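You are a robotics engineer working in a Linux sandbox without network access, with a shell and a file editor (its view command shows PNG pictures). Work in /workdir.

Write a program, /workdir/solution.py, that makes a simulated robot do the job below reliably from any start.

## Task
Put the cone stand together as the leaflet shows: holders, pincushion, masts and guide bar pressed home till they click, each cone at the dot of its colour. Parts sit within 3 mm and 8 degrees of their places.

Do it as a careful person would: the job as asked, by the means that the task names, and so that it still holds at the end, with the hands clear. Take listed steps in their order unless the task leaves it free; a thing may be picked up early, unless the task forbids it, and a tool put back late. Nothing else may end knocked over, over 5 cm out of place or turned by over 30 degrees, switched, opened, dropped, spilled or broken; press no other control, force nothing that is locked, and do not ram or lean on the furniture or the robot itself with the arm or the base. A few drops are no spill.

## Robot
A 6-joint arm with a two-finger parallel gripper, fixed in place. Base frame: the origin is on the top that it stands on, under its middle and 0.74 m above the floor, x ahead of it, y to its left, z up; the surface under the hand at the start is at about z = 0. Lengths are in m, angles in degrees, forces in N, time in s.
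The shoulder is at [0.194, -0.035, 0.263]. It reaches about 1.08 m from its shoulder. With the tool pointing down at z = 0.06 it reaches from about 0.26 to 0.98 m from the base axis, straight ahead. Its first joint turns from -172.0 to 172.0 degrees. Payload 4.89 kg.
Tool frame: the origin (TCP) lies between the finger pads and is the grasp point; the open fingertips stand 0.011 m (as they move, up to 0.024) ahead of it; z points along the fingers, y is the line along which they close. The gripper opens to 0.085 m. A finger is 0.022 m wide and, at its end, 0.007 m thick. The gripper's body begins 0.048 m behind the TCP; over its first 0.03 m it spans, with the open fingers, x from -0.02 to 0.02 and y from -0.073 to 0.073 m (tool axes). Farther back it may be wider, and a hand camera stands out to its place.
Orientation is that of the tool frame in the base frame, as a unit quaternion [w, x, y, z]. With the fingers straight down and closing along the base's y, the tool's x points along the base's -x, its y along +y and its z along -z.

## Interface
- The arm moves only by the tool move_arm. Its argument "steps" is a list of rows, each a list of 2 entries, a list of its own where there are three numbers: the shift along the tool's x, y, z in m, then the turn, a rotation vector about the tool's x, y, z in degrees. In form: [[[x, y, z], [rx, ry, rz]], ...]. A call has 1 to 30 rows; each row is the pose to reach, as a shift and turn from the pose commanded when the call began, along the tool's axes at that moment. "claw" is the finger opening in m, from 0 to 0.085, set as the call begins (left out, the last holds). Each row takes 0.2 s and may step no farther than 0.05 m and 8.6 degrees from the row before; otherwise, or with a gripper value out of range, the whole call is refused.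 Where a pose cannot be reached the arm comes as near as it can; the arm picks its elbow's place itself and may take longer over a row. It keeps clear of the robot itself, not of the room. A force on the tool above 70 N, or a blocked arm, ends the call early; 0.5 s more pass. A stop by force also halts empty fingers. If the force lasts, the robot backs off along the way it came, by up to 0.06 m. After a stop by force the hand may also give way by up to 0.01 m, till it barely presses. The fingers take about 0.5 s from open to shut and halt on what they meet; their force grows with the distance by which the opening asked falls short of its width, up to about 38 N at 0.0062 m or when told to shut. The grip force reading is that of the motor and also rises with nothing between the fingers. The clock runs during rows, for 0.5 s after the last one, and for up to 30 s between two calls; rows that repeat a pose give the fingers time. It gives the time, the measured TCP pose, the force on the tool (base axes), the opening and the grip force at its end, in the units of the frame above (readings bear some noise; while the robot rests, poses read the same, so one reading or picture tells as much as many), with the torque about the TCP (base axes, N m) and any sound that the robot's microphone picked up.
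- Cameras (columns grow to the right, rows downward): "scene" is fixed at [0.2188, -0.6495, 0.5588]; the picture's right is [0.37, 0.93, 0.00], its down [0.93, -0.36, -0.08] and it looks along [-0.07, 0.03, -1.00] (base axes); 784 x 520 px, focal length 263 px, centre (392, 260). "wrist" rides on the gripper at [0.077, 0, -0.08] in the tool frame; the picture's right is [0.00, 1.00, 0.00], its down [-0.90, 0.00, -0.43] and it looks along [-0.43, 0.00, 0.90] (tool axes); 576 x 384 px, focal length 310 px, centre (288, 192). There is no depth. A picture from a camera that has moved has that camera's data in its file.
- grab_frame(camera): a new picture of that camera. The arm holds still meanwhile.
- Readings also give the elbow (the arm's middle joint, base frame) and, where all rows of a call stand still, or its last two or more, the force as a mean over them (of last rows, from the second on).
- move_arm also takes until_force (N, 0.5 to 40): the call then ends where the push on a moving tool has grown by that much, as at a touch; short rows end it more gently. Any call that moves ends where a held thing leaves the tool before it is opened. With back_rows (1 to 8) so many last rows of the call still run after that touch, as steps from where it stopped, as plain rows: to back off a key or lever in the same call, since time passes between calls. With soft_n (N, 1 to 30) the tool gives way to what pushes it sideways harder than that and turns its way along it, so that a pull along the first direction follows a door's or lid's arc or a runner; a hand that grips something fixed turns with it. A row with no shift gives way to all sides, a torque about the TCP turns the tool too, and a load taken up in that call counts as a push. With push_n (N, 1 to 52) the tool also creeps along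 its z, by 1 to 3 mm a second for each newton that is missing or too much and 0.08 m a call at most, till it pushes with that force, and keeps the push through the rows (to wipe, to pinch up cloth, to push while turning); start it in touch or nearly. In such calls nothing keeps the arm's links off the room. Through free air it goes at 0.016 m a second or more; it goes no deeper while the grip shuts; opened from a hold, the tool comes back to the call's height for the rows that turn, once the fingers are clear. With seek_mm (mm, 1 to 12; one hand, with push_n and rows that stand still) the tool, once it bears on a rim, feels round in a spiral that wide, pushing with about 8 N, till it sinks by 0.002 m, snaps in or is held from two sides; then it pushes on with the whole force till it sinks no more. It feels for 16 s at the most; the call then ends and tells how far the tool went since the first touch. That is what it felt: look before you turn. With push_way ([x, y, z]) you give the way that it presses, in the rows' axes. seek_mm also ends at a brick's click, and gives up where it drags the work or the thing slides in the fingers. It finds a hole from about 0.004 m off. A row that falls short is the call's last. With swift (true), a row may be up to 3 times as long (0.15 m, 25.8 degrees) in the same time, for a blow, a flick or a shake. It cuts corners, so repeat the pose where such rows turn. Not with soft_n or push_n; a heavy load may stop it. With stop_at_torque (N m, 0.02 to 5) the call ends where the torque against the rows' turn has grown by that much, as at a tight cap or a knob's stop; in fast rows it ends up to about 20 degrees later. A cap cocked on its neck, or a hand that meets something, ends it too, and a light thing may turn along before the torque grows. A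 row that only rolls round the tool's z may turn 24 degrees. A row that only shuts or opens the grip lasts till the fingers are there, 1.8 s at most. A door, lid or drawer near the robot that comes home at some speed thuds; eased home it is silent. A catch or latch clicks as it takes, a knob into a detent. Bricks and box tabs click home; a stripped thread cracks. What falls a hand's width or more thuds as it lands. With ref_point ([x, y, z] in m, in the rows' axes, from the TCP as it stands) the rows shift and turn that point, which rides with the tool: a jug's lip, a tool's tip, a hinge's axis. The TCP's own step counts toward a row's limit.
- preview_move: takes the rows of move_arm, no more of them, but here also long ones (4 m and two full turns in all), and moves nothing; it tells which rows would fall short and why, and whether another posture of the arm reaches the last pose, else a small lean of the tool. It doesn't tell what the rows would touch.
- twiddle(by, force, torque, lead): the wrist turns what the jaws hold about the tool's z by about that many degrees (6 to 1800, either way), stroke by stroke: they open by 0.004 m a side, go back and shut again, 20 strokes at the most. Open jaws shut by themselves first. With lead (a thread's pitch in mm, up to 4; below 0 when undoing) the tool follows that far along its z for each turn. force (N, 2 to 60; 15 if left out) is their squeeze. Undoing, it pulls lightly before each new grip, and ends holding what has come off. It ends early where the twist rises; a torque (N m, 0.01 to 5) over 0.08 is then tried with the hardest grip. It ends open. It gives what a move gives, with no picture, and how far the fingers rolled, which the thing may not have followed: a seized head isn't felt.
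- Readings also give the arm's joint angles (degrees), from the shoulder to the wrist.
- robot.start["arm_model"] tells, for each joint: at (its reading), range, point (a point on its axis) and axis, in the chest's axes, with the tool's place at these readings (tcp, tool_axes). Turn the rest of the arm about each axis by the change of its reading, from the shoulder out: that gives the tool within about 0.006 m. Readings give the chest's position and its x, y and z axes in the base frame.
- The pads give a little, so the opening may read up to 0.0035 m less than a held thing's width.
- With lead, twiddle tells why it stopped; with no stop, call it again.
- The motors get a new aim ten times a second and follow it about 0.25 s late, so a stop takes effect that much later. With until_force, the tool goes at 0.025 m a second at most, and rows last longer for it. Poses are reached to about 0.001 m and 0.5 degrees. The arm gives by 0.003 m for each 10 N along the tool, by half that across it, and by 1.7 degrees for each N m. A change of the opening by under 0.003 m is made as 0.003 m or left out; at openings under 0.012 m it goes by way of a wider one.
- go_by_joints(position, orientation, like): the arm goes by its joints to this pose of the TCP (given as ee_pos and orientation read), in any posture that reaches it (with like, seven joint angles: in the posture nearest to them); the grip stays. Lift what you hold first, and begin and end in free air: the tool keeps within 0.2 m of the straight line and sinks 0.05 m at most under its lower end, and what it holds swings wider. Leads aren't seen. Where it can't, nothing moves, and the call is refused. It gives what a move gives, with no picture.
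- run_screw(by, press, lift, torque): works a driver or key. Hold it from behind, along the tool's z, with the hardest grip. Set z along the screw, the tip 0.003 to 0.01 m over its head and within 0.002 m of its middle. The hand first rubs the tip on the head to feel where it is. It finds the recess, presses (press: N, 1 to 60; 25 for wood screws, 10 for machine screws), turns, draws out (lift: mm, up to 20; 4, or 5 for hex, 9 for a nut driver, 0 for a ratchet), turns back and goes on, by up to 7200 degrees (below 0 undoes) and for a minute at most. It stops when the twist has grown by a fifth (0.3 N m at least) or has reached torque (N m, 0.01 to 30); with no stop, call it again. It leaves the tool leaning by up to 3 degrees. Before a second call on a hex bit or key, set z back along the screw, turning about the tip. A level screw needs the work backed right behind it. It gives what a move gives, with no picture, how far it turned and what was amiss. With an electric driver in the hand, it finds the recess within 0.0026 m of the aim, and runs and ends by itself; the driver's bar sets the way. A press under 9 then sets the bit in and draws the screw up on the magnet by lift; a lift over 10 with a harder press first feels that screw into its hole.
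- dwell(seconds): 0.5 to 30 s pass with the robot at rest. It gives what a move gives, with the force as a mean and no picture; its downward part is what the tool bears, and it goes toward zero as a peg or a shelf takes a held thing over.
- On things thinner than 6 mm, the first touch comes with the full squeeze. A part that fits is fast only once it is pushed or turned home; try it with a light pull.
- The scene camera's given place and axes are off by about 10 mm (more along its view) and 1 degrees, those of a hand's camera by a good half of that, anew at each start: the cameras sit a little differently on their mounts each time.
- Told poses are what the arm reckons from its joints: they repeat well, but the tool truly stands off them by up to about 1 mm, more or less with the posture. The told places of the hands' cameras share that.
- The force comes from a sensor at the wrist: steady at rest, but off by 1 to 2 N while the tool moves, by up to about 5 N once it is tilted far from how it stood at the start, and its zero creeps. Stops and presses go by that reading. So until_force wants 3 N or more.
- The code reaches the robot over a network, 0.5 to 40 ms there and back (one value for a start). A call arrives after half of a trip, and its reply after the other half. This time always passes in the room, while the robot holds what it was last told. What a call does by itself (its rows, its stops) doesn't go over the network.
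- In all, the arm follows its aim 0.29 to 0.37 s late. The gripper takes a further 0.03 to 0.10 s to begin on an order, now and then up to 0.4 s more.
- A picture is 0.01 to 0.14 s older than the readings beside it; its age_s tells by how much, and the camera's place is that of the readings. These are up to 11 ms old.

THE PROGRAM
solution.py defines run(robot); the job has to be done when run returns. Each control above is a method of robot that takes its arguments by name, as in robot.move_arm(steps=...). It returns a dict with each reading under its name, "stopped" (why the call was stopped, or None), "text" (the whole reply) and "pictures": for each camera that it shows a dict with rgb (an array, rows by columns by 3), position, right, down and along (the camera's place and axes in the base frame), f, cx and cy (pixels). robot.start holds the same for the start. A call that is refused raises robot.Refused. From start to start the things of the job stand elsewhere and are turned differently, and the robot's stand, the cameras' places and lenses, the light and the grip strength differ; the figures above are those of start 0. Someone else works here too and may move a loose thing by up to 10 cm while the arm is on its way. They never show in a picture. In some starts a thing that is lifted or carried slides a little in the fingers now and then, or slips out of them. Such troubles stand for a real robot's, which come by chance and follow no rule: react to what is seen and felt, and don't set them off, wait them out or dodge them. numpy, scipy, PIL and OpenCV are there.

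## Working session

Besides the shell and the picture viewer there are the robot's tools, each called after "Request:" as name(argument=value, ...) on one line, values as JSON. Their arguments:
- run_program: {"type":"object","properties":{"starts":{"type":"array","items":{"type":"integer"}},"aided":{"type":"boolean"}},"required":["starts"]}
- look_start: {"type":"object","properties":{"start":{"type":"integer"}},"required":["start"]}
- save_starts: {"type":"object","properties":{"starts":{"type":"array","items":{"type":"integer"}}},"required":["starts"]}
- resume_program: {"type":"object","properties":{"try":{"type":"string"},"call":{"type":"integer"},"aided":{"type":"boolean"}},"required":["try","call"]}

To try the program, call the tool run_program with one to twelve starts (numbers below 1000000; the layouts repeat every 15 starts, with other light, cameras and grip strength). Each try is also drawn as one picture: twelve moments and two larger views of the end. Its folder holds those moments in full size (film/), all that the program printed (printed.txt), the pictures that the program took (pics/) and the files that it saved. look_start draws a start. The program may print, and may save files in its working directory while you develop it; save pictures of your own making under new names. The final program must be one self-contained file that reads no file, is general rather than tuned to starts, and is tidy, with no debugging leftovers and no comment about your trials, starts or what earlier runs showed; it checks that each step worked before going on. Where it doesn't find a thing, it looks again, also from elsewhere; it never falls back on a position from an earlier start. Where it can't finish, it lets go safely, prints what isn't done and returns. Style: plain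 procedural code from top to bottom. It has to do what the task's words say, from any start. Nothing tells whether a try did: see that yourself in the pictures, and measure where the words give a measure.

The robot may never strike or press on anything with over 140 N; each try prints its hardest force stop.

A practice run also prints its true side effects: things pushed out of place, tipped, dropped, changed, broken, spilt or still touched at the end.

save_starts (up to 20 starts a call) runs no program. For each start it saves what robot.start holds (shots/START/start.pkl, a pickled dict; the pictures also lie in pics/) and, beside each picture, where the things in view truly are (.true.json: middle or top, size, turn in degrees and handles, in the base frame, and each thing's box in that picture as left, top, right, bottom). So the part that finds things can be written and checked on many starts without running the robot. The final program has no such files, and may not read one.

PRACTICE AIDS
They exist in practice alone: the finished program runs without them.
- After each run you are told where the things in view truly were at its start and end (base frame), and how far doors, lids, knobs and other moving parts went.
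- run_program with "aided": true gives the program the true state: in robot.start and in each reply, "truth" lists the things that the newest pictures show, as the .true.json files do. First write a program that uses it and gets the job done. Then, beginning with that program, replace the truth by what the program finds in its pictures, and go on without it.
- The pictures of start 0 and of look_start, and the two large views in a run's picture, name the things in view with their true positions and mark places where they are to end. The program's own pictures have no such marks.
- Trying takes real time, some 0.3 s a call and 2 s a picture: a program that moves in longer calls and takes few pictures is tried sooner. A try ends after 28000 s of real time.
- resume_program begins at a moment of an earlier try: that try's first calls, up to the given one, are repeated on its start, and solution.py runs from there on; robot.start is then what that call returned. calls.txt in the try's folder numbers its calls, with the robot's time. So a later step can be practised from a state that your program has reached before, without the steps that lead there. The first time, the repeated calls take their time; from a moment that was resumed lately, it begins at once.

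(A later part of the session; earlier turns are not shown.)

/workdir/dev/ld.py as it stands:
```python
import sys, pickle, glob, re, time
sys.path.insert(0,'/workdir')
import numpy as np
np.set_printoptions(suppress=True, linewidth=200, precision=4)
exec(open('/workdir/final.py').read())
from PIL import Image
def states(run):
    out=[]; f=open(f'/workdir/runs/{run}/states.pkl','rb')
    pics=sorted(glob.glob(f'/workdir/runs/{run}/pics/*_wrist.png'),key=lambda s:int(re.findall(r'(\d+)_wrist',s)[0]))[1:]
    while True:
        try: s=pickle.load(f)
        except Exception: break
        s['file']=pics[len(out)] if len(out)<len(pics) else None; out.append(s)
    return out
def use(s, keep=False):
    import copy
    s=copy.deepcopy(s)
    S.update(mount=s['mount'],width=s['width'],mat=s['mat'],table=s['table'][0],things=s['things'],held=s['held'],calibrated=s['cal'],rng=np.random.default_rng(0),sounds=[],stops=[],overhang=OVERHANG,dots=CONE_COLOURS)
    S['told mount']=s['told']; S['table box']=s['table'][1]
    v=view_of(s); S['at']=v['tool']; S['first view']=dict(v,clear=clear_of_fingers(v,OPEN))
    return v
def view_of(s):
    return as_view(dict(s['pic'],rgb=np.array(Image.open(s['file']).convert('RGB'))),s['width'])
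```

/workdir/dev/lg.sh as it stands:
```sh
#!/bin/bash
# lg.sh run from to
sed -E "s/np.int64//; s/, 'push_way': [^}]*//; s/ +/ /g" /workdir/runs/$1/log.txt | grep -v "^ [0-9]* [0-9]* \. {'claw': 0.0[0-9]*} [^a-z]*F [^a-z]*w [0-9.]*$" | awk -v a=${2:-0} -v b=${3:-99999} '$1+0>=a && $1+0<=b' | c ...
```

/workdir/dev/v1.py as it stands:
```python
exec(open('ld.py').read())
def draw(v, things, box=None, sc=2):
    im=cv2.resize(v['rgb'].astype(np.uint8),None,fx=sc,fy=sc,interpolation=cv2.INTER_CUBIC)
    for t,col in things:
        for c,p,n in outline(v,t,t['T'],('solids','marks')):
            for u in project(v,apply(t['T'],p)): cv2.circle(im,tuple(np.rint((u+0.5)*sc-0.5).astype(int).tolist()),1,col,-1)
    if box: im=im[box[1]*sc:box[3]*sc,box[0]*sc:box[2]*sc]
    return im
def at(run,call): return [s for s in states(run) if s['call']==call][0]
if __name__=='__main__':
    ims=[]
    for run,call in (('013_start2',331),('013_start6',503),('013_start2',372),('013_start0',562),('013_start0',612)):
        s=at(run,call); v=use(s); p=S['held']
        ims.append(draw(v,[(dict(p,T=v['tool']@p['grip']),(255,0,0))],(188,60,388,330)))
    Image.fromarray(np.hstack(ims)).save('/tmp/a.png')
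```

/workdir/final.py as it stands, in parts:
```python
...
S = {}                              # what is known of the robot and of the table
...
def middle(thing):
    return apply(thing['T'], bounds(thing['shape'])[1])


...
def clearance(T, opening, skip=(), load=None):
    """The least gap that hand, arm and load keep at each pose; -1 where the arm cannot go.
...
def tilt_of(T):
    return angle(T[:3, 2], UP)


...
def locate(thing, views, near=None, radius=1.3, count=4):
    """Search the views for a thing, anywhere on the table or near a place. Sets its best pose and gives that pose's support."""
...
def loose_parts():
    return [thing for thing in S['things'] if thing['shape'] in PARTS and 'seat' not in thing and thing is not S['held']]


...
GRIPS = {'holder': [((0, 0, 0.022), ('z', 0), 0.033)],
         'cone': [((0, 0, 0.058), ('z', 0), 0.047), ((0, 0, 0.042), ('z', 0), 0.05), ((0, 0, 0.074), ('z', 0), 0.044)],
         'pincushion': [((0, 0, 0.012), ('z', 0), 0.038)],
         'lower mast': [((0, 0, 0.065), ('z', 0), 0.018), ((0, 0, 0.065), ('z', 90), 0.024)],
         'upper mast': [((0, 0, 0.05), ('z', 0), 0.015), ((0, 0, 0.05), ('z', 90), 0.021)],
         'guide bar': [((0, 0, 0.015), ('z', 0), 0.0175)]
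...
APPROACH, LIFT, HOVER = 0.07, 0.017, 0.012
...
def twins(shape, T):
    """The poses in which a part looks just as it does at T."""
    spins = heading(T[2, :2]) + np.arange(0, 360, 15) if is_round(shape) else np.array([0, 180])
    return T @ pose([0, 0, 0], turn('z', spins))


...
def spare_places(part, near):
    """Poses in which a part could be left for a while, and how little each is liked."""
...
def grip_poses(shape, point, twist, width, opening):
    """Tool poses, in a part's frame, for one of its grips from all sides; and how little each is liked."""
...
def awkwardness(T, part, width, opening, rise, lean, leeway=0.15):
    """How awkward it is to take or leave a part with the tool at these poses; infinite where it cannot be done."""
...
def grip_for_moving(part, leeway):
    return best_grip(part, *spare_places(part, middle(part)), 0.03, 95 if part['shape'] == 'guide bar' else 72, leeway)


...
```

Request:
run_program(starts=[3,4,5,7,8,9,10,11,12,13,14], aided=true)

```text
start 3: the program ran to its end; ended at 794 s after 359 calls; force stops 0; side effects: none; picture: runs/017_start3/film.png
truly, at the start (base frame, m): cone stand base middle [0.334, -0.473, 0.042], turned 142.0 degrees; red overlock cone middle [0.16, -0.717, 0.058], turned 180.0 degrees; yellow overlock cone middle [0.198, -0.94, 0.022], turned -2.0 degrees; green overlock cone middle [0.145, -0.793, 0.058], turned -31.0 degrees; blue overlock cone middle [0.235, -0.717, 0.058], turned 180.0 degrees; cone holder middle [0.36, -0.831, 0.031], turned 180.0 degrees; cone holder middle [0.36, -0.699, 0.031], turned 180.0 degrees; cone holder middle [0.298, -0.831, 0.031], turned 180.0 degrees; cone holder middle [0.315, -0.757, 0.024], turned -97.0 degrees; green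 lower mast middle [0.239, -0.231, 0.055], turned 179.0 degrees; white upper mast middle [0.241, -0.111, 0.048], turned 179.0 degrees; thread guide bar middle [0.165, -0.169, 0.024], turned 89.0 degrees; pink pincushion middle [0.427, -0.203, 0.021], turned 130.0 degrees; cone stand leaflet middle [-0.016, -0.514, 0.133], turned 89.0 degrees; vinyl record middle [-0.058, -1.14, 0.168], turned 180.0 degrees; vinyl record middle [-0.113, -1.14, 0.168], turned 180.0 degrees
truly, at the end (base frame, m): cone stand base middle [0.334, -0.473, 0.042], turned 142.0 degrees; red overlock cone middle [0.429, -0.518, 0.071], turned -153.0 degrees; yellow overlock cone middle [0.375, -0.476, 0.071], turned 167.0 degrees; green overlock cone middle [0.32, -0.435, 0.071], turned -20.0 degrees; blue overlock cone middle [0.265, -0.392, 0.071], turned 176.0 degrees; cone holder middle [0.375, -0.476, 0.045], turned -177.0 degrees; cone holder middle [0.32, -0.434, 0.044], turned -177.0 degrees; cone holder middle [0.43, -0.518, 0.045], turned -163.0 degrees; green lower mast middle [0.305, -0.511, 0.074], turned 143.0 degrees; white upper mast middle [0.305, -0.511, 0.152], turned 143.0 degrees; thread guide bar middle [0.305, -0.511, 0.198], turned 143.0 degrees; pink pincushion middle [0.228, -0.447, 0.044], turned 91.0 degrees; cone stand leaflet middle [-0.016, -0.514, 0.133], turned 89.0 degrees; mast board middle [0.255, -0.171, 0.01], turned 89.0 degrees; cone board middle [0.26, -0.765, 0.005], turned 90.0 degrees
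The cone stand is put together.
calls 359 robot time 794.2 cpu 79

start 4: the program ran to its end; ended at 1068 s after 485 calls; force stops 0; side effects: none; picture: runs/017_start4/film.png
truly, at the start (base frame, m): cone stand base middle [0.334, -0.475, 0.042], turned 10.0 degrees; red overlock cone middle [0.16, -0.717, 0.058], turned 180.0 degrees; yellow overlock cone middle [0.235, -0.813, 0.058], turned 180.0 degrees; green overlock cone middle [0.131, -0.828, 0.058], turned -61.0 degrees; blue overlock cone middle [0.229, -0.692, 0.058], turned 82.0 degrees; cone holder middle [0.352, -0.854, 0.024], turned -99.0 degrees; cone holder middle [0.349, -0.772, 0.024], turned 24.0 degrees; cone holder middle [0.298, -0.831, 0.031], turned 180.0 degrees; cone holder middle [0.298, -0.699, 0.031], turned -180.0 degrees; green lower mast middle [0.229, -0.241, 0.055], turned 176.0 degrees; white upper mast middle [0.237, -0.121, 0.048], turned 176.0 degrees; thread guide bar middle [0.158, -0.176, 0.024], turned 86.0 degrees; pink pincushion middle [0.431, -0.165, 0.021], turned -79.0 degrees; cone stand leaflet middle [-0.012, -0.522, 0.133], turned 89.0 degrees; mast board middle [0.248, -0.182, 0.01], turned 86.0 degrees
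truly, at the end (base frame, m): cone stand base middle [0.334, -0.475, 0.042], turned 10.0 degrees; red overlock cone middle [0.237, -0.516, 0.071], turned -168.0 degrees; yellow overlock cone middle [0.304, -0.503, 0.071], turned 148.0 degrees; green overlock cone middle [0.373, -0.491, 0.071], turned -86.0 degrees; blue overlock cone middle [0.44, -0.479, 0.071], turned 108.0 degrees; green lower mast middle [0.326, -0.428, 0.074], turned -170.0 degrees; white upper mast middle [0.326, -0.428, 0.152], turned -169.0 degrees; thread guide bar middle [0.326, -0.428, 0.198], turned 10.0 degrees; pink pincushion middle [0.425, -0.414, 0.044], turned 39.0 degrees; cone board middle [0.26, -0.765, 0.005], turned 90.0 degrees; cone stand leaflet middle [-0.012, -0.522, 0.133], turned 89.0 degrees
Trying again: the pincushion slipped out of the fingers.
Trying again: the green cone slipped out of the fingers.
The cone stand is put together.
calls 485 robot time 1068.3 cpu 111

start 5: the program ran to its end; ended at 868 s after 397 calls; force stops 0; side effects: none; picture: runs/017_start5/film.png
truly, at the start (base frame, m): cone stand base middle [0.305, -0.457, 0.042], turned 32.0 degrees; red overlock cone middle [0.16, -0.717, 0.058], turned -180.0 degrees; yellow overlock cone middle [0.235, -0.813, 0.058], turned -180.0 degrees; green overlock cone middle [0.053, -0.842, 0.022], turned -93.0 degrees; blue overlock cone middle [0.235, -0.717, 0.058], turned -180.0 degrees; cone holder middle [0.344, -0.762, 0.024], turned 100.0 degrees; cone holder middle [0.36, -0.699, 0.031], turned -180.0 degrees; cone holder middle [0.295, -0.85, 0.024], turned -116.0 degrees; cone holder middle [0.298, -0.699, 0.031], turned -180.0 degrees; green lower mast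 middle [0.255, -0.228, 0.055], turned -175.0 degrees; white upper mast middle [0.245, -0.108, 0.048], turned -175.0 degrees; thread guide bar middle [0.176, -0.174, 0.024], turned 95.0 degrees; pink pincushion middle [0.35, -0.159, 0.03], turned -175.0 degrees; cone stand leaflet middle [-0.017, -0.496, 0.133], turned 90.0 degrees; cone board middle [0.26, -0.765, 0.005], turned 90.0 degrees
truly, at the end (base frame, m): cone stand base middle [0.305, -0.457, 0.042], turned 32.0 degrees; red overlock cone middle [0.23, -0.532, 0.071], turned -169.0 degrees; yellow overlock cone middle [0.288, -0.494, 0.071], turned -141.0 degrees; green overlock cone middle [0.346, -0.458, 0.071], turned 154.0 degrees; blue overlock cone middle [0.404, -0.421, 0.071], turned -161.0 degrees; cone holder middle [0.346, -0.457, 0.044], turned -116.0 degrees; cone holder middle [0.288, -0.494, 0.044], turned -169.0 degrees; green lower mast middle [0.28, -0.417, 0.074], turned -148.0 degrees; white upper mast middle [0.28, -0.417, 0.152], turned -148.0 degrees; thread guide bar middle [0.28, -0.417, 0.198], turned 32.0 degrees; pink pincushion middle [0.366, -0.366, 0.044], turned 173.0 degrees; cone stand leaflet middle [-0.017, -0.496, 0.133], turned 90.0 degrees; cone board middle [0.26, -0.765, 0.005], turned 90.0 degrees; mast board middle [0.265, -0.167, 0.01], turned 95.0 degrees
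The cone stand is put together.
calls 397 robot time 868.3 cpu 89

start 7: the program ran to its end; ended at 535 s after 233 calls; force stops 0; side effects: none; picture: runs/017_start7/film.png
truly, at the start (base frame, m): cone stand base middle [0.338, -0.508, 0.042], turned 29.0 degrees; red overlock cone middle [0.16, -0.717, 0.058], turned -180.0 degrees; yellow overlock cone middle [0.266, -0.846, 0.058], turned -95.0 degrees; green overlock cone middle [0.183, -0.864, 0.058], turned 157.0 degrees; blue overlock cone middle [0.235, -0.717, 0.058], turned -180.0 degrees; cone holder middle [0.354, -0.75, 0.024], turned 158.0 degrees; cone holder middle [0.391, -0.677, 0.024], turned -42.0 degrees; cone holder middle [0.349, -0.888, 0.019], turned -27.0 degrees; cone holder middle [0.298, -0.699, 0.031], turned -180.0 degrees; green lower mast middle [0.277, -0.231, 0.055], turned -164.0 degrees; white upper mast middle [0.245, -0.115, 0.048], turned -164.0 degrees; thread guide bar middle [0.189, -0.193, 0.024], turned 106.0 degrees; pink pincushion middle [0.427, -0.146, 0.02], turned 30.0 degrees; cone stand leaflet middle [-0.012, -0.499, 0.133], turned 88.0 degrees; cone board middle [0.26, -0.765, 0.005], turned 90.0 degrees
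truly, at the end (base frame, m): cone stand base middle [0.338, -0.508, 0.042], turned 29.0 degrees; red overlock cone middle [0.16, -0.717, 0.058], turned -180.0 degrees; yellow overlock cone middle [0.266, -0.846, 0.058], turned -95.0 degrees; green overlock cone middle [0.183, -0.864, 0.058], turned 157.0 degrees; blue overlock cone middle [0.235, -0.717, 0.058], turned -180.0 degrees; cone holder middle [0.379, -0.511, 0.045], turned -81.0 degrees; cone holder middle [0.439, -0.477, 0.044], turned -111.0 degrees; cone holder middle [0.442, -0.248, 0.015], turned 118.0 degrees; cone holder middle [0.258, -0.577, 0.044], turned 179.0 degrees; green lower mast middle [0.277, -0.23, 0.055], turned -164.0 degrees; white upper mast middle [0.245, -0.115, 0.048], turned -164.0 degrees; thread guide bar middle [0.189, -0.193, 0.024], turned 106.0 degrees; pink pincushion middle [0.427, -0.146, 0.02], turned 30.0 degrees; mast board middle [0.276, -0.169, 0.01], turned 106.0 degrees
Trying again: something is in the way where the holder was to be left.
Trying again: something is in the way where the holder was to be left.
Trying again: there is no way to grip the holder.
Trying again: there is no way to grip the holder.
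Trying again: there is no way to grip the holder.
Trying again: there is no way to grip the holder.
Trying again: there is no way to grip the holder.
Trying again: there is no way to grip the holder.
Trying again: there is no way to grip the holder.
Not done: red cone, yellow cone, green cone, blue cone, pincushion, lower mast, upper mast, holder, guide bar.
calls 233 robot time 535.1 cpu 94

start 8: the program ran to its end; ended at 945 s after 419 calls; force stops 0; side effects: none; picture: runs/017_start8/film.png
truly, at the start (base frame, m): cone stand base middle [0.203, -0.47, 0.042], turned 97.0 degrees; red overlock cone middle [0.16, -0.717, 0.058], turned 180.0 degrees; yellow overlock cone middle [0.21, -0.844, 0.058], turned 20.0 degrees; green overlock cone middle [0.128, -0.806, 0.058], turned -99.0 degrees; blue overlock cone middle [0.235, -0.717, 0.058], turned 180.0 degrees; cone holder middle [0.362, -0.859, 0.024], turned 36.0 degrees; cone holder middle [0.386, -0.664, 0.024], turned 115.0 degrees; cone holder middle [0.297, -0.837, 0.024], turned 69.0 degrees; cone holder middle [0.308, -0.72, 0.024], turned -139.0 degrees; green lower mast middle [0.238, -0.253, 0.055], turned -179.0 degrees; white upper mast middle [0.236, -0.133, 0.048], turned -179.0 degrees; thread guide bar middle [0.162, -0.194, 0.024], turned 91.0 degrees; pink pincushion middle [0.434, -0.204, 0.021], turned 167.0 degrees; mast board middle [0.252, -0.193, 0.01], turned 91.0 degrees; cone stand leaflet middle [-0.017, -0.478, 0.133], turned 92.0 degrees
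truly, at the end (base frame, m): cone stand base middle [0.203, -0.47, 0.042], turned 96.0 degrees; red overlock cone middle [0.237, -0.57, 0.071], turned 164.0 degrees; yellow overlock cone middle [0.229, -0.501, 0.071], turned 29.0 degrees; green overlock cone middle [0.222, -0.433, 0.071], turned -109.0 degrees; blue overlock cone middle [0.214, -0.365, 0.071], turned -154.0 degrees; cone holder middle [0.229, -0.501, 0.044], turned -133.0 degrees; cone holder middle [0.221, -0.433, 0.044], turned -124.0 degrees; green lower mast middle [0.156, -0.475, 0.074], turned -84.0 degrees; white upper mast middle [0.156, -0.475, 0.152], turned 96.0 degrees; thread guide bar middle [0.156, -0.475, 0.198], turned 96.0 degrees; pink pincushion middle [0.148, -0.375, 0.044], turned 125.0 degrees; cone stand leaflet middle [-0.017, -0.478, 0.133], turned 92.0 degrees; mast board middle [0.252, -0.193, 0.01], turned 91.0 degrees; cone board middle [0.26, -0.765, 0.005], turned 90.0 degrees
Trying again: the red cone slipped out of the fingers.
The cone stand is put together.
calls 419 robot time 945.2 cpu 88

start 9: the program ran to its end; ended at 798 s after 350 calls; force stops 0; side effects: none; picture: runs/017_start9/film.png
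truly, at the start (base frame, m): cone stand base middle [0.203, -0.491, 0.042], turned 95.0 degrees; red overlock cone middle [0.16, -0.717, 0.058], turned 180.0 degrees; yellow overlock cone middle [0.235, -0.813, 0.058], turned 180.0 degrees; green overlock cone middle [0.145, -0.844, 0.058], turned 68.0 degrees; blue overlock cone middle [0.235, -0.717, 0.058], turned 180.0 degrees; cone holder middle [0.36, -0.831, 0.031], turned 180.0 degrees; cone holder middle [0.352, -0.712, 0.024], turned -18.0 degrees; cone holder middle [0.298, -0.831, 0.031], turned 180.0 degrees; cone holder middle [0.298, -0.699, 0.031], turned 180.0 degrees; green lower mast middle [0.251, -0.208, 0.055], turned 165.0 degrees; white upper mast middle [0.282, -0.092, 0.048], turned 165.0 degrees; thread guide bar middle [0.194, -0.131, 0.024], turned 75.0 degrees; pink pincushion middle [0.363, -0.176, 0.03], turned 165.0 degrees; mast board middle [0.281, -0.154, 0.01], turned 75.0 degrees
truly, at the end (base frame, m): cone stand base middle [0.204, -0.49, 0.042], turned 95.0 degrees; red overlock cone middle [0.235, -0.591, 0.071], turned -180.0 degrees; yellow overlock cone middle [0.229, -0.522, 0.071], turned -173.0 degrees; green overlock cone middle [0.222, -0.454, 0.071], turned 98.0 degrees; blue overlock cone middle [0.216, -0.385, 0.071], turned -180.0 degrees; cone holder middle [0.222, -0.454, 0.044], turned 168.0 degrees; cone holder middle [0.229, -0.523, 0.044], turned 176.0 degrees; green lower mast middle [0.156, -0.495, 0.074], turned 95.0 degrees; white upper mast middle [0.156, -0.495, 0.152], turned 95.0 degrees; thread guide bar middle [0.156, -0.495, 0.198], turned 95.0 degrees; pink pincushion middle [0.151, -0.395, 0.044], turned 108.0 degrees; cone stand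 leaflet middle [0.004, -0.493, 0.133], turned 90.0 degrees; cone board middle [0.26, -0.765, 0.005], turned 90.0 degrees; mast board middle [0.281, -0.154, 0.01], turned 75.0 degrees
Trying again: the fingers missed the green cone.
Trying again: the fingers missed the guide bar.
The cone stand is put together.
calls 350 robot time 798.2 cpu 74

start 10: the program ran to its end; ended at 862 s after 393 calls; force stops 0; side effects: none; picture: runs/017_start10/film.png
truly, at the start (base frame, m): cone stand base middle [0.303, -0.422, 0.042], turned -6.0 degrees; red overlock cone middle [0.16, -0.717, 0.058], turned 180.0 degrees; yellow overlock cone middle [0.235, -0.813, 0.058], turned 180.0 degrees; green overlock cone middle [0.077, -0.923, 0.021], turned -66.0 degrees; blue overlock cone middle [0.235, -0.717, 0.058], turned 180.0 degrees; cone holder middle [0.36, -0.831, 0.031], turned 180.0 degrees; cone holder middle [0.36, -0.699, 0.031], turned 180.0 degrees; cone holder middle [0.293, -0.887, 0.019], turned -82.0 degrees; cone holder middle [0.298, -0.699, 0.031], turned 180.0 degrees; green lower mast middle [0.245, -0.255, 0.055], turned -180.0 degrees; white upper mast middle [0.245, -0.135, 0.048], turned -180.0 degrees; thread guide bar middle [0.17, -0.195, 0.024], turned 90.0 degrees; pink pincushion middle [0.345, -0.195, 0.03], turned -180.0 degrees; mast board middle [0.26, -0.195, 0.01], turned 90.0 degrees; cone stand leaflet middle [-0.015, -0.48, 0.133], turned 90.0 degrees
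truly, at the end (base frame, m): cone stand base middle [0.303, -0.422, 0.042], turned -6.0 degrees; red overlock cone middle [0.197, -0.434, 0.071], turned 180.0 degrees; yellow overlock cone middle [0.267, -0.441, 0.071], turned 139.0 degrees; green overlock cone middle [0.335, -0.448, 0.071], turned -148.0 degrees; blue overlock cone middle [0.403, -0.455, 0.071], turned -155.0 degrees; cone holder middle [0.335, -0.448, 0.044], turned 175.0 degrees; cone holder middle [0.266, -0.441, 0.044], turned 166.0 degrees; green lower mast middle [0.308, -0.374, 0.074], turned 174.0 degrees; white upper mast middle [0.308, -0.374, 0.152], turned 174.0 degrees; thread guide bar middle [0.308, -0.374, 0.198], turned 175.0 degrees; pink pincushion middle [0.407, -0.389, 0.044], turned 163.0 degrees; mast board middle [0.26, -0.195, 0.01], turned 90.0 degrees; cone stand leaflet middle [-0.015, -0.48, 0.133], turned 90.0 degrees; cone board middle [0.26, -0.765, 0.005], turned 90.0 degrees
Trying again: the red cone slipped out of the fingers.
The cone stand is put together.
calls 393 robot time 862.1 cpu 89

start 11: the program ran to its end; ended at 830 s after 374 calls; force stops 0; side effects: none; picture: runs/017_start11/film.png
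truly, at the start (base frame, m): cone stand base middle [0.427, 0.245, 0.042], turned -77.0 degrees; red overlock cone middle [0.233, 0.39, 0.058], turned 90.0 degrees; yellow overlock cone middle [0.137, 0.315, 0.058], turned 90.0 degrees; green overlock cone middle [0.133, 0.406, 0.058], turned -108.0 degrees; blue overlock cone middle [0.233, 0.315, 0.058], turned 90.0 degrees; cone holder middle [0.119, 0.19, 0.031], turned 90.0 degrees; cone holder middle [0.282, 0.173, 0.024], turned -57.0 degrees; cone holder middle [0.119, 0.252, 0.031], turned 90.0 degrees; cone holder middle [0.22, 0.242, 0.024], turned -1.0 degrees; green lower mast middle [0.733, 0.313, 0.055], turned 96.0 degrees; white upper mast middle [0.852, 0.326, 0.048], turned 96.0 degrees; thread guide bar middle [0.784, 0.394, 0.024], turned 6.0 degrees; pink pincushion middle [0.789, 0.113, 0.021], turned 91.0 degrees
truly, at the end (base frame, m): cone stand base middle [0.427, 0.245, 0.042], turned -77.0 degrees; red overlock cone middle [0.381, 0.341, 0.071], turned 76.0 degrees; yellow overlock cone middle [0.398, 0.274, 0.071], turned 48.0 degrees; green overlock cone middle [0.414, 0.206, 0.071], turned -148.0 degrees; blue overlock cone middle [0.429, 0.14, 0.071], turned 82.0 degrees; green lower mast middle [0.474, 0.256, 0.074], turned 103.0 degrees; white upper mast middle [0.474, 0.256, 0.152], turned 103.0 degrees; thread guide bar middle [0.474, 0.256, 0.198], turned -77.0 degrees; pink pincushion middle [0.493, 0.158, 0.044], turned 95.0 degrees; cone stand leaflet middle [0.45, 0.567, 0.133], turned 1.0 degrees; cone board middle [0.185, 0.29, 0.005], turned 0.0 degrees
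The cone stand is put together.
calls 374 robot time 830.1 cpu 79

start 12: the program ran to its end; ended at 683 s after 332 calls; force stops 0; side effects: none; picture: runs/017_start12/film.png
truly, at the start (base frame, m): cone stand base middle [0.276, -0.473, 0.042], turned 85.0 degrees; red overlock cone middle [0.158, -0.686, 0.058], turned 81.0 degrees; yellow overlock cone middle [0.235, -0.813, 0.058], turned -180.0 degrees; green overlock cone middle [0.162, -0.832, 0.058], turned -65.0 degrees; blue overlock cone middle [0.235, -0.696, 0.058], turned -168.0 degrees; cone holder middle [0.36, -0.831, 0.031], turned -180.0 degrees; cone holder middle [0.372, -0.675, 0.024], turned 92.0 degrees; cone holder middle [0.3, -0.857, 0.024], turned 31.0 degrees; cone holder middle [0.314, -0.752, 0.024], turned 62.0 degrees; green lower mast middle [0.232, -0.225, 0.055], turned -180.0 degrees; white upper mast middle [0.231, -0.105, 0.048], turned -180.0 degrees; thread guide bar middle [0.157, -0.165, 0.024], turned 90.0 degrees; pink pincushion middle [0.425, -0.176, 0.021], turned 93.0 degrees; mast board middle [0.247, -0.165, 0.01], turned 90.0 degrees
truly, at the end (base frame, m): cone stand base middle [0.276, -0.473, 0.042], turned 85.0 degrees; red overlock cone middle [0.289, -0.578, 0.071], turned 94.0 degrees; yellow overlock cone middle [0.295, -0.509, 0.071], turned 174.0 degrees; green overlock cone middle [0.3, -0.441, 0.071], turned -42.0 degrees; blue overlock cone middle [0.306, -0.372, 0.071], turned 179.0 degrees; green lower mast middle [0.228, -0.47, 0.074], turned -94.0 degrees; white upper mast middle [0.231, -0.105, 0.048], turned -180.0 degrees; thread guide bar middle [0.157, -0.165, 0.024], turned 90.0 degrees; pink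 pincushion middle [0.24, -0.37, 0.044], turned 80.0 degrees; cone stand leaflet middle [-0.015, -0.48, 0.133], turned 90.0 degrees; mast board middle [0.247, -0.165, 0.01], turned 90.0 degrees; cone board middle [0.26, -0.765, 0.005], turned 90.0 degrees
Trying again: the holder slipped out of the fingers.
Trying again: there is no place to look from.
Trying again: there is no place to look from.
Trying again: there is no place to look from.
Trying again: there is no place to look from.
Trying again: there is no place to look from.
Trying again: there is no place to look from.
Trying again: there is no place to look from.
Trying again: there is no place to look from.
Not done: upper mast, guide bar.
calls 332 robot time 683.5 cpu 73

start 13: the program ran to its end; ended at 1066 s after 475 calls; force stops 0; side effects: none; picture: runs/017_start13/film.png
truly, at the start (base frame, m): cone stand base middle [0.34, -0.44, 0.042], turned 170.0 degrees; red overlock cone middle [0.16, -0.717, 0.058], turned 180.0 degrees; yellow overlock cone middle [0.224, -0.947, 0.022], turned -153.0 degrees; green overlock cone middle [0.145, -0.835, 0.058], turned 140.0 degrees; blue overlock cone middle [0.235, -0.717, 0.058], turned 180.0 degrees; cone holder middle [0.36, -0.831, 0.031], turned 180.0 degrees; cone holder middle [0.361, -0.668, 0.024], turned -150.0 degrees; cone holder middle [0.282, -0.959, 0.015], turned 69.0 degrees; cone holder middle [0.325, -0.753, 0.024], turned -4.0 degrees; green lower mast middle [0.245, -0.254, 0.055], turned 180.0 degrees; white upper mast middle [0.245, -0.134, 0.048], turned 180.0 degrees; thread guide bar middle [0.17, -0.194, 0.024], turned 90.0 degrees; pink pincushion middle [0.432, -0.223, 0.021], turned -145.0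 degrees; cone stand leaflet middle [-0.019, -0.492, 0.133], turned 90.0 degrees
truly, at the end (base frame, m): cone stand base middle [0.34, -0.44, 0.042], turned 170.0 degrees; red overlock cone middle [0.446, -0.436, 0.071], turned -147.0 degrees; yellow overlock cone middle [0.378, -0.424, 0.071], turned -92.0 degrees; green overlock cone middle [0.309, -0.413, 0.071], turned 164.0 degrees; blue overlock cone middle [0.242, -0.401, 0.071], turned -174.0 degrees; cone holder middle [0.378, -0.424, 0.044], turned 107.0 degrees; cone holder middle [0.31, -0.413, 0.044], turned -27.0 degrees; green lower mast middle [0.332, -0.487, 0.074], turned 170.0 degrees; white upper mast middle [0.332, -0.487, 0.152], turned 171.0 degrees; thread guide bar middle [0.332, -0.487, 0.198], turned -9.0 degrees; pink pincushion middle [0.234, -0.467, 0.044], turned -168.0 degrees; mast board middle [0.26, -0.194, 0.01], turned 90.0 degrees; cone stand leaflet middle [-0.019, -0.492, 0.133], turned 90.0 degrees; cone board middle [0.26, -0.765, 0.005], turned 90.0 degrees
Trying again: the holder slipped out of the fingers.
Trying again: the holder slipped out of the fingers.
Trying again: the holder slipped out of the fingers.
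The cone stand is put together.
calls 475 robot time 1065.5 cpu 107

start 14: the program ran to its end; ended at 1059 s after 476 calls; force stops 0; side effects: none; picture: runs/017_start14/film.png
truly, at the start (base frame, m): cone stand base middle [0.312, -0.474, 0.042], turned 175.0 degrees; red overlock cone middle [0.16, -0.717, 0.058], turned -180.0 degrees; yellow overlock cone middle [0.235, -0.813, 0.058], turned -180.0 degrees; green overlock cone middle [0.062, -0.814, 0.022], turned -90.0 degrees; blue overlock cone middle [0.164, -0.596, 0.022], turned -164.0 degrees; cone holder middle [0.36, -0.831, 0.031], turned -180.0 degrees; cone holder middle [0.369, -0.674, 0.024], turned -146.0 degrees; cone holder middle [0.31, -0.823, 0.024], turned -1.0 degrees; cone holder middle [0.274, -0.739, 0.024], turned -154.0 degrees; green lower mast middle [0.257, -0.226, 0.055], turned -177.0 degrees; white upper mast middle [0.251, -0.106, 0.048], turned -177.0 degrees; thread guide bar middle [0.179, -0.17, 0.024], turned 93.0 degrees; pink pincushion middle [0.47, -0.145, 0.021], turned 114.0 degrees; cone stand leaflet middle [-0.013, -0.502, 0.133], turned 92.0 degrees; cone board middle [0.26, -0.765, 0.005], turned 90.0 degrees
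truly, at the end (base frame, m): cone stand base middle [0.312, -0.475, 0.042], turned 175.0 degrees; red overlock cone middle [0.417, -0.461, 0.071], turned -137.0 degrees; yellow overlock cone middle [0.349, -0.456, 0.071], turned -163.0 degrees; green overlock cone middle [0.28, -0.45, 0.071], turned -90.0 degrees; blue overlock cone middle [0.211, -0.445, 0.071], turned 51.0 degrees; green lower mast middle [0.308, -0.522, 0.074], turned 176.0 degrees; white upper mast middle [0.308, -0.522, 0.152], turned 176.0 degrees; thread guide bar middle [0.308, -0.522, 0.198], turned -4.0 degrees; pink pincushion middle [0.209, -0.511, 0.044], turned 21.0 degrees; mast board middle [0.269, -0.165, 0.01], turned 93.0 degrees; cone board middle [0.26, -0.765, 0.005], turned 90.0 degrees
Trying again: something is in the way where the holder was to be left.
Trying again: the pincushion slipped out of the fingers.
The cone stand is put together.
calls 476 robot time 1059.1 cpu 108
```

```bash
cd /workdir/dev; ./lg.sh 017_start7 140 999 200 | grep -v base_stayed | head -70; echo ------; ./lg.sh 017_start12 310 999 200 | head -30; echo -----; grep -B8 "TROUBLE in put_down something" /workdir/runs/017_start14/log.txt | cut -c1-200
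```

```text
 142 336 study -> holder at [ 0.53 -0.317 0.021] tilt 0 err [-0. -0.3 -0.6] tilt 0.0/0
 142 336 take holder tool tilt 0 at [ 0. 0. 12.] open 0.049 gap 27.3 excess 0 q [ -48. 35. 113. 148. 90. -143.]
 146 344 . {'until_force': 6.0} [ 0.5299 -0.3175 0.0342] F [-1.1 0.4 1.2] w 0.0493
 148 346 put_in holder
 150 352 check_grip shift [-0.5 0.1 0.8] turn [-0.2 0.1 -0. ] support 0.57 at [ 0.44 -0.477 0.132] tilt 0 err [-0.1 0.7 -0.9] tilt 0.3/0
 151 353 line_up -> home [ 0.4391 -0.4775 0.0578] tilt 0
 152 356 . {'until_force': 4.0} [ 0.4391 -0.4772 0.0849] F [-0.9 0.1 1.8] w 0.0317 stopped in row 12: touch
 153 357 . {'push_n': 10.0} [ 0.4392 -0.4773 0.0834] F [-1.7 1.8 7.5] w 0.0317
 154 358 . {'push_n': 17.0} [ 0.4392 -0.4772 0.0769] F [-2.3 2.5 10.3] w 0.0317
 155 360 . {'push_n': 17.0} [ 0.4392 -0.4772 0.0759] F [-3.2 4. 16.1] w 0.0317
 156 361 . {'push_n': 24.0} [ 0.439 -0.4772 0.0695] F [-2.1 2.3 10.8] w 0.0317
 157 362 . {'push_n': 24.0} [ 0.4391 -0.4773 0.0611] F [-2.2 2.7 10.9] w 0.0317
 158 363 . {'push_n': 24.0} [ 0.439 -0.4772 0.0577] F [-3.7 5.3 21. ] w 0.032 heard: snap
 160 367 put_in -> done
 160 367 advance ==== holder (failures 1)
 165 378 study -> holder at [ 0.573 -0.374 0.014] tilt 98 err [-0.6 0.4 -0.6] tilt 98.1/99
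 165 378 take holder tool tilt 18 at [-5. 0. 21.] open 0.049 gap 15.8 excess 0 q [-55. 40. 109. 155. 73. -70.]
 169 387 . {'until_force': 6.0} [ 0.5686 -0.3749 0.0308] F [-0.9 0.7 1.6] w 0.0493
 171 390 put_down holder
 175 402 check_grip shift [-0.2 0.2 0. ] turn [ 0.3 -0.6 0.5] support 0.58 at [ 0.53 -0.051 0.066] tilt 15 err [-0.5 0.4 -1. ] tilt 14.7/15
 177 406 . {'until_force': 4.0} [ 0.5295 -0.0658 0.0318] F [0.6 0.1 2.1] w 0.0326 stopped in row 10: touch
 179 408 put_down -> at [ 0.53 -0.05 0.024] tilt 14
 179 408 advance ==== holder (failures 1)
 185 421 study -> holder at [ 0.528 -0.06 0.022] tilt 0 err [-0.5 -0.2 -0.4] tilt 0.0/0
 185 421 take holder tool tilt 10 at [-2. 0. 12.] open 0.049 gap 24.2 excess 0 q [-29. 28. 131. 158. 80. -95.]
 189 430 . {'until_force': 6.0} [ 0.5273 -0.0625 0.0354] F [-0.4 0.2 1.5] w 0.0493
 191 433 put_in holder
 194 441 check_grip shift [-0.1 0.2 0.2] turn [ 0. -0.5 -0. ] support 0.42 at [ 0.379 -0.511 0.133] tilt 1 err [0.6 0.4 0.3] tilt 0.7/0
 195 444 line_up -> home [ 0.3768 -0.5108 0.057 ] tilt 9
 196 446 . {'until_force': 4.0} [ 0.3768 -0.5106 0.0824] F [-0.9 -1. -2.3] w 0.032 stopped in row 12: touch
 197 448 . {'push_n': 10.0} [ 0.377 -0.5107 0.0784] F [-1.2 1.7 3.9] w 0.032
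 198 449 . {'push_n': 10.0} [ 0.377 -0.5109 0.0765] F [-2. 2.8 9. ] w 0.032
 199 450 . {'push_n': 17.0} [ 0.3769 -0.5108 0.075 ] F [-2.5 5. 14.8] w 0.032
 200 451 . {'push_n': 24.0} [ 0.3769 -0.5107 0.0662] F [-2. 5.4 10.9] w 0.032
 201 452 . {'push_n': 24.0} [ 0.3769 -0.5108 0.0582] F [-2.2 6.8 10.9] w 0.032 heard: snap
 203 456 put_in -> done
 203 456 advance ==== holder (failures 1)
 208 466 study -> holder at [ 0.442 -0.248 0.015] tilt 100 err [-0.3 0.1 -0.2] tilt 99.6/99
 208 466 in_the_way -> None grip_for_moving 0
 208 466 in_the_way -> None grip_for_moving 0.05
 208 466 in_the_way -> None grip_for_moving 0.15
 208 466 TROUBLE in advance there is no way to grip the holder
 208 466 recover 
 208 466 advance ==== holder (failures 2)
 212 476 study -> holder at [ 0.442 -0.247 0.014] tilt 100 err [-0.4 0.5 -0.7] tilt 99.6/99
 212 476 in_the_way -> None grip_for_moving 0
 212 476 in_the_way -> None grip_for_moving 0.05
 212 476 in_the_way -> None grip_for_moving 0.15
 212 476 TROUBLE in advance there is no way to grip the holder
 212 476 recover 
 212 476 advance ==== holder (failures 3)
 216 486 study -> holder at [ 0.441 -0.248 0.015] tilt 100 err [-0.7 0.4 -0.1] tilt 99.7/99
 216 486 in_the_way -> None grip_for_moving 0
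 216 486 in_the_way -> None grip_for_moving 0.05
 216 486 in_the_way -> None grip_for_moving 0.15
 216 486 TROUBLE in advance there is no way to grip the holder
 216 486 recover 
 216 486 advance ==== holder (failures 4)
 220 497 study -> holder at [ 0.441 -0.248 0.015] tilt 101 err [-0.7 0.2 0.2] tilt 101.3/99
 220 497 in_the_way -> None grip_for_moving 0
 220 497 in_the_way -> None grip_for_moving 0.05
 220 497 in_the_way -> None grip_for_moving 0.15
 220 497 TROUBLE in advance there is no way to grip the holder
 220 497 recover 
 220 497 advance ==== holder (failures 5)
 224 507 study -> holder at [ 0.442 -0.248 0.015] tilt 98 err [-0.3 0.4 0.3] tilt 97.7/99
 224 507 in_the_way -> None grip_for_moving 0
 224 507 in_the_way -> None grip_for_moving 0.05
 224 507 in_the_way -> None grip_for_moving 0.15
 224 507 TROUBLE in advance there is no way to grip the holder
------
 312 644 study -> lower mast at [ 0.232 -0.225 0.055] tilt 0 err [-0.3 0.3 0.2] tilt 0.0/0 yaw 0.5
 312 644 take lower mast tool tilt 10 at [-2. 0. 55.] open 0.034 gap 55.1 excess 0 q [-72. -0. 152. 149. 100. 108.]
 316 654 . {'until_force': 6.0} [ 0.2344 -0.2246 0.0979] F [0.9 0.2 0.2] w 0.034
 318 656 put_in lower mast
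 322 668 check_grip shift [ 0.6 0. -0.2] turn [ 0. -0.3 -0. ] support 0.70 at [ 0.227 -0.469 0.115] tilt 1 err [-0.1 -0.2 -0.2] tilt 0.6/0 yaw 0.3
 322 668 base_stayed -> True at [ 0.276 -0.473 0.042] tilt 0 err [-0.3 -0.5 0.2] tilt 0.0/0 yaw 0.3 xy [ 275.6892 -473.4802]
 323 670 line_up -> home [ 0.2279 -0.4679 0.1172] tilt 10
 324 672 . {'until_force': 4.0} [ 0.2278 -0.4677 0.1185] F [0.4 0.7 1.1] w 0.018 stopped in row 6: touch
 325 673 . {'push_n': 10.0} [ 0.2278 -0.468 0.1184] F [ 0.1 3. 11.7] w 0.018
 326 674 . {'push_n': 17.0} [ 0.2279 -0.4681 0.1183] F [-0.2 4. 16.8] w 0.018
 327 675 . {'push_n': 24.0} [ 0.228 -0.4684 0.1181] F [-0.7 6. 24.7] w 0.018
 328 676 . {'push_n': 31.0} [ 0.228 -0.4677 0.1173] F [-0.8 7.5 30.3] w 0.018 heard: snap
 330 680 put_in -> done
 330 680 advance ==== upper mast (failures 0)
 331 681 TROUBLE in study there is no place to look from
 331 681 recover 
 331 681 advance ==== upper mast (failures 1)
 331 681 TROUBLE in study there is no place to look from
 331 681 recover 
 331 681 advance ==== upper mast (failures 2)
 331 681 TROUBLE in study there is no place to look from
 331 681 recover 
 331 681 advance ==== upper mast (failures 3)
 331 681 TROUBLE in study there is no place to look from
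 331 681 recover 
 331 681 advance ==== upper mast (failures 4)
 331 681 TROUBLE in study there is no place to look from
 331 681 recover 
 331 681 advance ==== upper mast (failures 5)
 331 681 TROUBLE in study there is no place to look from
-----
 159   358    take holder tool tilt 20 at [-5.  0. 21.] open 0.049 gap 15.9 excess 0 q [ -82.   53.   74.  117.   73. -121.]
 160   362      . {'claw': 0.049} [ 0.3686 -0.6479  0.1151] F [ 0.7 -0.3  0.1] w 0.0493
 163   372      . {'until_force': 6.0} [ 0.3636 -0.6761  0.0403] F [ 0.8  0.7 -0.2] w 0.0493
 164   373      . {'claw': 0.0} [ 0.3636 -0.6761  0.0404] F [0.2 0.4 0.3] w 0.0323
 165   374    put_down holder
 168   386      check_grip shift [-0.2  0.2  0.7] turn [0.3 1.1 0.5] support 0.50 at [ 0.531 -0.309  0.065] tilt 13 err [ 0.2  0.8 -0.1] tilt 12.9/13
 170   390      . {'until_force': 4.0} [ 0.5297 -0.3268  0.0393] F [ 2.1  1.8 -1.2] w 0.0304 stopped in row 7: touch
 171   391      . {'until_force': 6.0} [ 0.5297 -0.3269  0.0393] F [ 1.2  2.4 -0.3] w 0.0304 stopped in row 3: touch
 172   393      TROUBLE in put_down something is in the way where the holder was to be left
```

```bash
cd /workdir/dev; grep -A10 -B14 "TROUBLE in put_down something" /workdir/runs/017_start7/log.txt | cut -c1-200;  grep -A14 "TROUBLE in put_down something" /workdir/runs/017_start14/log.txt | cut -c1-200; head -30 /workdir/runs/017_start7/log.txt | cut -c1-200
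```

```text
  56   148      . {'push_n': 24.0} [ 0.2581 -0.5772  0.0573] F [ 1.5  8.4 23.8] w 0.032 heard: snap
  57   150      . {'claw': 0.044} [ 0.2581 -0.577   0.0572] F [-0.1  0.2  1. ] w 0.0448
  58   152    put_in -> done
  58   152  advance ==== holder (failures 0)
  59   153      . {'claw': 0.085} [ 0.257  -0.5771  0.1185] F [0.2 1.1 0.3] w 0.0848
  63   162    study -> holder at [ 0.354 -0.748  0.026] tilt 109 err [-0.3  1.7  2.3] tilt 109.5/99
  63   162    take holder tool tilt 9 at [-5.  0. 23.] open 0.049 gap 24.5 excess 0 q [-81.  59.  61. 115.  81.  64.]
  64   167      . {'claw': 0.049} [ 0.3571 -0.7212  0.1181] F [-0.4  0.1  0.6] w 0.0486
  67   174      . {'until_force': 6.0} [ 0.3515 -0.7497  0.0435] F [-0.3  0.9  0.8] w 0.0486
  68   175      . {'claw': 0.0} [ 0.3515 -0.7497  0.0437] F [-0.2  1.   0.9] w 0.0326
  69   176    put_down holder
  72   185      check_grip shift [0. 0. 0.] turn [-0. -0.  0.] support 0.17 at [ 0.529 -0.311  0.055] tilt 98 err [0.3 1.3 2.8] tilt 97.6/87
  74   189      . {'until_force': 4.0} [ 0.5298 -0.3095  0.0381] F [0.  0.3 1.8] w 0.0326 stopped in row 7: touch
  75   190      . {'until_force': 6.0} [ 0.5298 -0.3093  0.0381] F [0.2 0.4 1.2] w 0.0326 stopped in row 3: touch
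  76   192      TROUBLE in put_down something is in the way where the holder was to be left
  76   192  recover 
  76   192    put_down holder
  78   194      check_grip shift [-0.2 -0.1 -0.4] turn [ 0.  -0.8  0. ] support 0.35 at [ 0.529 -0.31   0.055] tilt 97 err [1.5 1.2 2.8] tilt 97.2/88
  80   198      . {'until_force': 4.0} [ 0.5305 -0.3097  0.0378] F [0.  0.4 1.3] w 0.0326 stopped in row 7: touch
  81   199      . {'until_force': 6.0} [ 0.5305 -0.3097  0.0376] F [0.  0.3 1.1] w 0.0326 stopped in row 3: touch
  82   201      TROUBLE in put_down something is in the way where the holder was to be left
  82   201    put_down holder
  84   202      check_grip shift [ 0.1 -0.1  0.5] turn [-0.  -0.7 -0. ] support 0.38 at [ 0.53  -0.31   0.054] tilt 97 err [1.1 1.4 2.7] tilt 97.2/90
  86   206      . {'until_force': 4.0} [ 0.5303 -0.3094  0.0375] F [0.3 0.3 1.3] w 0.0326 stopped in row 8: touch
  87   207      . {'until_force': 6.0} [ 0.5299 -0.3095  0.0375] F [-0.2  0.5  1.2] w 0.0326 stopped in row 3: touch
  88   208      TROUBLE in put_down something is in the way where the holder was to be left
  88   208    put_down_by_touch holder
  90   217      . {'until_force': 4.0} [ 0.5308 -0.3108  0.0371] F [0.  0.5 1.1] w 0.0326 stopped in row 29: touch
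  91   218      . {'claw': 0.0526} [ 0.5304 -0.3105  0.0368] F [0.  0.7 0.3] w 0.0525
  92   220  advance ==== holder (failures 0)
  93   221      . {'claw': 0.085} [ 0.5303 -0.3104  0.1073] F [0.2 0.8 0.1] w 0.0851
  98   235    study -> holder at [ 0.349 -0.888  0.019] tilt 84 err [ 0.4  0.4 -0.1] tilt 83.9/84
  98   235    take holder tool tilt 34 at [-8.  0. 16.] open 0.049 gap 6.9 excess 0 q [-76.  70.  56. 157. 104.  22.]
  99   238      . {'claw': 0.049} [ 0.3273 -0.8685  0.1138] F [0.1 0.7 0.9] w 0.0493
 102   247      . {'until_force': 6.0} [ 0.3513 -0.8805  0.0306] F [-0.4  0.3  0.6] w 0.0493
 103   248      . {'claw': 0.0} [ 0.3512 -0.8805  0.0305] F [-0.3  0.4  0.8] w 0.0333
 104   250    put_down holder
 108   260      check_grip shift [ 0.2  0.1 -0.1] turn [ 0.3 -0.3  0.1] support 0.33 at [ 0.53  -0.311  0.063] tilt 1 err [-0.4 -0.6 -0.1] tilt 0.5/1
 110   263      . {'until_force': 4.0} [ 0.5352 -0.3206  0.0588] F [ 0.2 -0.5  6.1] w 0.0336 stopped in row 3: touch
 111   264      . {'until_force': 6.0} [ 0.5349 -0.3202  0.059 ] F [ 0.6 -0.3  4.6] w 0.0336 stopped in row 3: touch
 112   265      TROUBLE in put_down something is in the way where the holder was to be left
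 112   265  recover 
 112   265    put_down holder
 114   267      TROUBLE in put_down the holder has turned in the fingers
 114   267    put_down_by_touch holder
 116   275      . {'until_force': 4.0} [ 0.5302 -0.3107  0.07  ] F [-0.5  0.3  1.7] w 0.0336 stopped in row 22: touch
 117   276      . {'claw': 0.0536} [ 0.5302 -0.3107  0.0699] F [-0.5  0.4  0.7] w 0.0544
 118   278  advance ==== holder (failures 0)
 119   279      . {'claw': 0.085} [ 0.5302 -0.3097  0.1398] F [-0.2  0.7  0. ] w 0.0851
 123   289    study -> holder at [ 0.392 -0.676  0.024] tilt 100 err [ 0.7  0.9 -0.2] tilt 100.0/99
 123   289    take holder tool tilt 25 at [-5.  0. 21.] open 0.049 gap 18.4 excess 0 q [ -72.   67.   43.   86.   97. -158.]
 172   393      TROUBLE in put_down something is in the way where the holder was to be left
 172   393  recover 
 172   393    put_down holder
 174   394      check_grip shift [-7.  -0.2  2.3] turn [-0.1 -1.8 -0.2] support 0.53 at [ 0.53  -0.311  0.058] tilt 16 err [ 0.5  0.8 -1.1] tilt 16.0/14
 176   399      . {'until_force': 4.0} [ 0.5297 -0.326   0.0386] F [ 1.   2.  -1.1] w 0.0304 stopped in row 10: touch
 177   400      . {'claw': 0.0464} [ 0.5297 -0.326   0.0385] F [ 1.   1.6 -1.3] w 0.0461
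 178   402    put_down -> at [ 0.53  -0.31   0.024] tilt 14
 178   402  advance ==== holder (failures 1)
 179   403      . {'claw': 0.085} [ 0.5287 -0.3903  0.0665] F [ 1.5  2.5 -1.9] w 0.0851
 184   414    study -> holder at [ 0.53  -0.316  0.021] tilt 0 err [ 1.2 -0.4 -1. ] tilt 0.0/0
 184   414    take holder tool tilt 0 at [ 0.  0. 12.] open 0.049 gap 26.6 excess 0 q [ -48.   35.  113.  148.   90. -131.]
 185   416      . {'claw': 0.049} [ 0.537  -0.3331  0.1153] F [ 1.1  1.  -1.5] w 0.0493
 188   423      . {'until_force': 6.0} [ 0.5298 -0.3159  0.0339] F [ 0.6  0.  -0.9] w 0.0493
 189   424      . {'claw': 0.0} [ 0.5298 -0.3159  0.034 ] F [-0.1  0.8 -0.7] w 0.0323
 190   425    put_in holder
   0     0    survey ()
  34    79    measure_base -> at [ 0.338 -0.508  0.042] tilt 0 err [-0.1  0.2 -0.2] tilt 0.0/0 yaw -0.2 marks 0.94 mount [ 0.8892  2.7491 -1.5345]
  34    79  learn_table -> ('red', 'yellow', 'green', 'blue')
            leaflet      at [ 0.015 -0.499  0.133] tilt 63
            base         at [ 0.338 -0.508  0.042] tilt 0
            board        at [ 0.26  -0.765  0.005] tilt 0
            board        at [ 0.276 -0.168  0.01 ] tilt 0
            red cone     at [ 0.16  -0.717  0.058] tilt 0
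            yellow cone  at [ 0.266 -0.846  0.058] tilt 0
            green cone   at [ 0.183 -0.864  0.058] tilt 0
            blue cone    at [ 0.234 -0.717  0.057] tilt 0
            pincushion   at [ 0.427 -0.146  0.02 ] tilt 36
            lower mast   T=None
            upper mast   at [ 0.245 -0.115  0.048] tilt 0
            holder       at [ 0.354 -0.75   0.023] tilt 98
            holder       at [ 0.297 -0.699  0.031] tilt 0
            holder       at [ 0.349 -0.888  0.019] tilt 84
            holder       at [ 0.391 -0.677  0.023] tilt 99
            guide bar    at [ 0.189 -0.192  0.023] tilt 0
  34    79  advance ==== holder (failures 0)
  38   117    study -> holder at [ 0.298 -0.699  0.031] tilt 0 err [ 0.2  0.1 -0.2] tilt 0.0/0
  38   117    take holder tool tilt 0 at [ 0.  0. 12.] open 0.049 gap 12.3 excess 0 q [-82.  50.  80. 130.  90. -78.]
  39   121      . {'claw': 0.049} [ 0.2923 -0.7004  0.1293] F [0.1 0.3 0.2] w 0.0493
  42   127      . {'until_force': 6.0} [ 0.298  -0.6989  0.044 ] F [-0.2  0.2  0.9] w 0.0493
  43   128      . {'claw': 0.0} [ 0.298  -0.699   0.0442] F [0.3 0.3 0.9] w 0.032
  44   129    put_in holder
  46   134        check_grip shift [-0.5  0.1  0.8] turn [-0.  0.  0.] support 0.56 at [ 0.258 -0.578  0.132] tilt 0 err [ 0.9  0.3 -1.2] tilt 0.2/0
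  46   134        base_stayed -> True at [ 0.338 -0.508  0.042] tilt 0 err [ 0.2  0.  -0.2] tilt 0.0/0 yaw -0.2 xy [ 338.1728 -507.998 ]
  47   136      line_up -> home [ 0.2576 -0.5772  0.0578] tilt 0
  48   139      . {'until_force': 4.0} [ 0.2581 -0.577   0.0851] F [0.1 1.2 1.1] w 0.032 stopped in row 12: touch
```

```bash
cd /workdir/dev; cat > /tmp/d1.py <<'E'
exec(open('v1.py').read().split("if __name__")[0])
s=at('017_start7',208); v=use(s)
for t in S['things']: print(t['name'], None if t['T'] is None else (np.round(middle(t),3), round(tilt_of(t['T']))), t['failures'], t['moves'], 'seat' in t)
part=[t for t in loose_parts() if t['shape']=='holder'][0]
ss=[x for x in states('017_start7') if x['call'] in (206,208)]
vs=[view_of(x) for x in ss]
print(locate(part,vs,middle(part),0.02,2), middle(part), tilt_of(part['T']))
goals,dis=spare_places(part,middle(part)); print(goals[[0,-1],:3,3],dis.min())
print(grip_for_moving(part,0.15) is not None)
same=twins('holder',part['T'])
for play in (0.008,0.0045):
    G,c=grip_poses('holder',*GRIPS['holder'][0],0.033+2*play)
    a=awkwardness(same[:,None]@G,part,0.033,0.033+2*play,LIFT,80,0.15)
    print(np.isfinite(a).sum(), a.min())
    cl=clearance(same[:,None]@G,0.033+2*play,[part]); print(cl.max())
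E
python3 /tmp/d1.py
```

```text
robot stand (array([ 0.015, -0.04 ,  0.5  ]), 0) 0 0 False
leaflet (array([ 0.015, -0.499,  0.133]), 63) 0 0 False
base (array([ 0.338, -0.508,  0.042]), 0) 0 0 False
board (array([ 0.26 , -0.765,  0.005]), 0) 0 0 False
board (array([ 0.276, -0.168,  0.01 ]), 0) 0 0 False
red cone (array([ 0.16 , -0.717,  0.058]), 0) 0 0 False
yellow cone (array([ 0.266, -0.845,  0.058]), 0) 0 0 False
green cone (array([ 0.183, -0.864,  0.058]), 0) 0 0 False
blue cone (array([ 0.235, -0.717,  0.058]), 0) 0 0 False
pincushion (array([ 0.427, -0.146,  0.02 ]), 38) 0 0 False
lower mast (array([ 0.145, -0.684,  0.069]), 6) 0 0 False
upper mast (array([ 0.245, -0.115,  0.048]), 0) 0 0 False
holder (array([ 0.379, -0.51 ,  0.044]), 0) 1 1 True
holder (array([ 0.258, -0.577,  0.044]), 0) 0 0 True
holder (array([ 0.442, -0.247,  0.015]), 99) 1 0 False
holder (array([ 0.44 , -0.477,  0.044]), 0) 0 1 True
guide bar (array([ 0.189, -0.192,  0.023]), 0) 0 0 False
0.6074408595635638 [ 0.4418 -0.2479  0.0148] 99.76024691650811
[[ 0.53   -0.31    0.    ]
 [ 0.5111 -0.0391  0.0176]] 0.0
False
0 inf
0.005048407586108553
0 inf
0.001147649739850174
```

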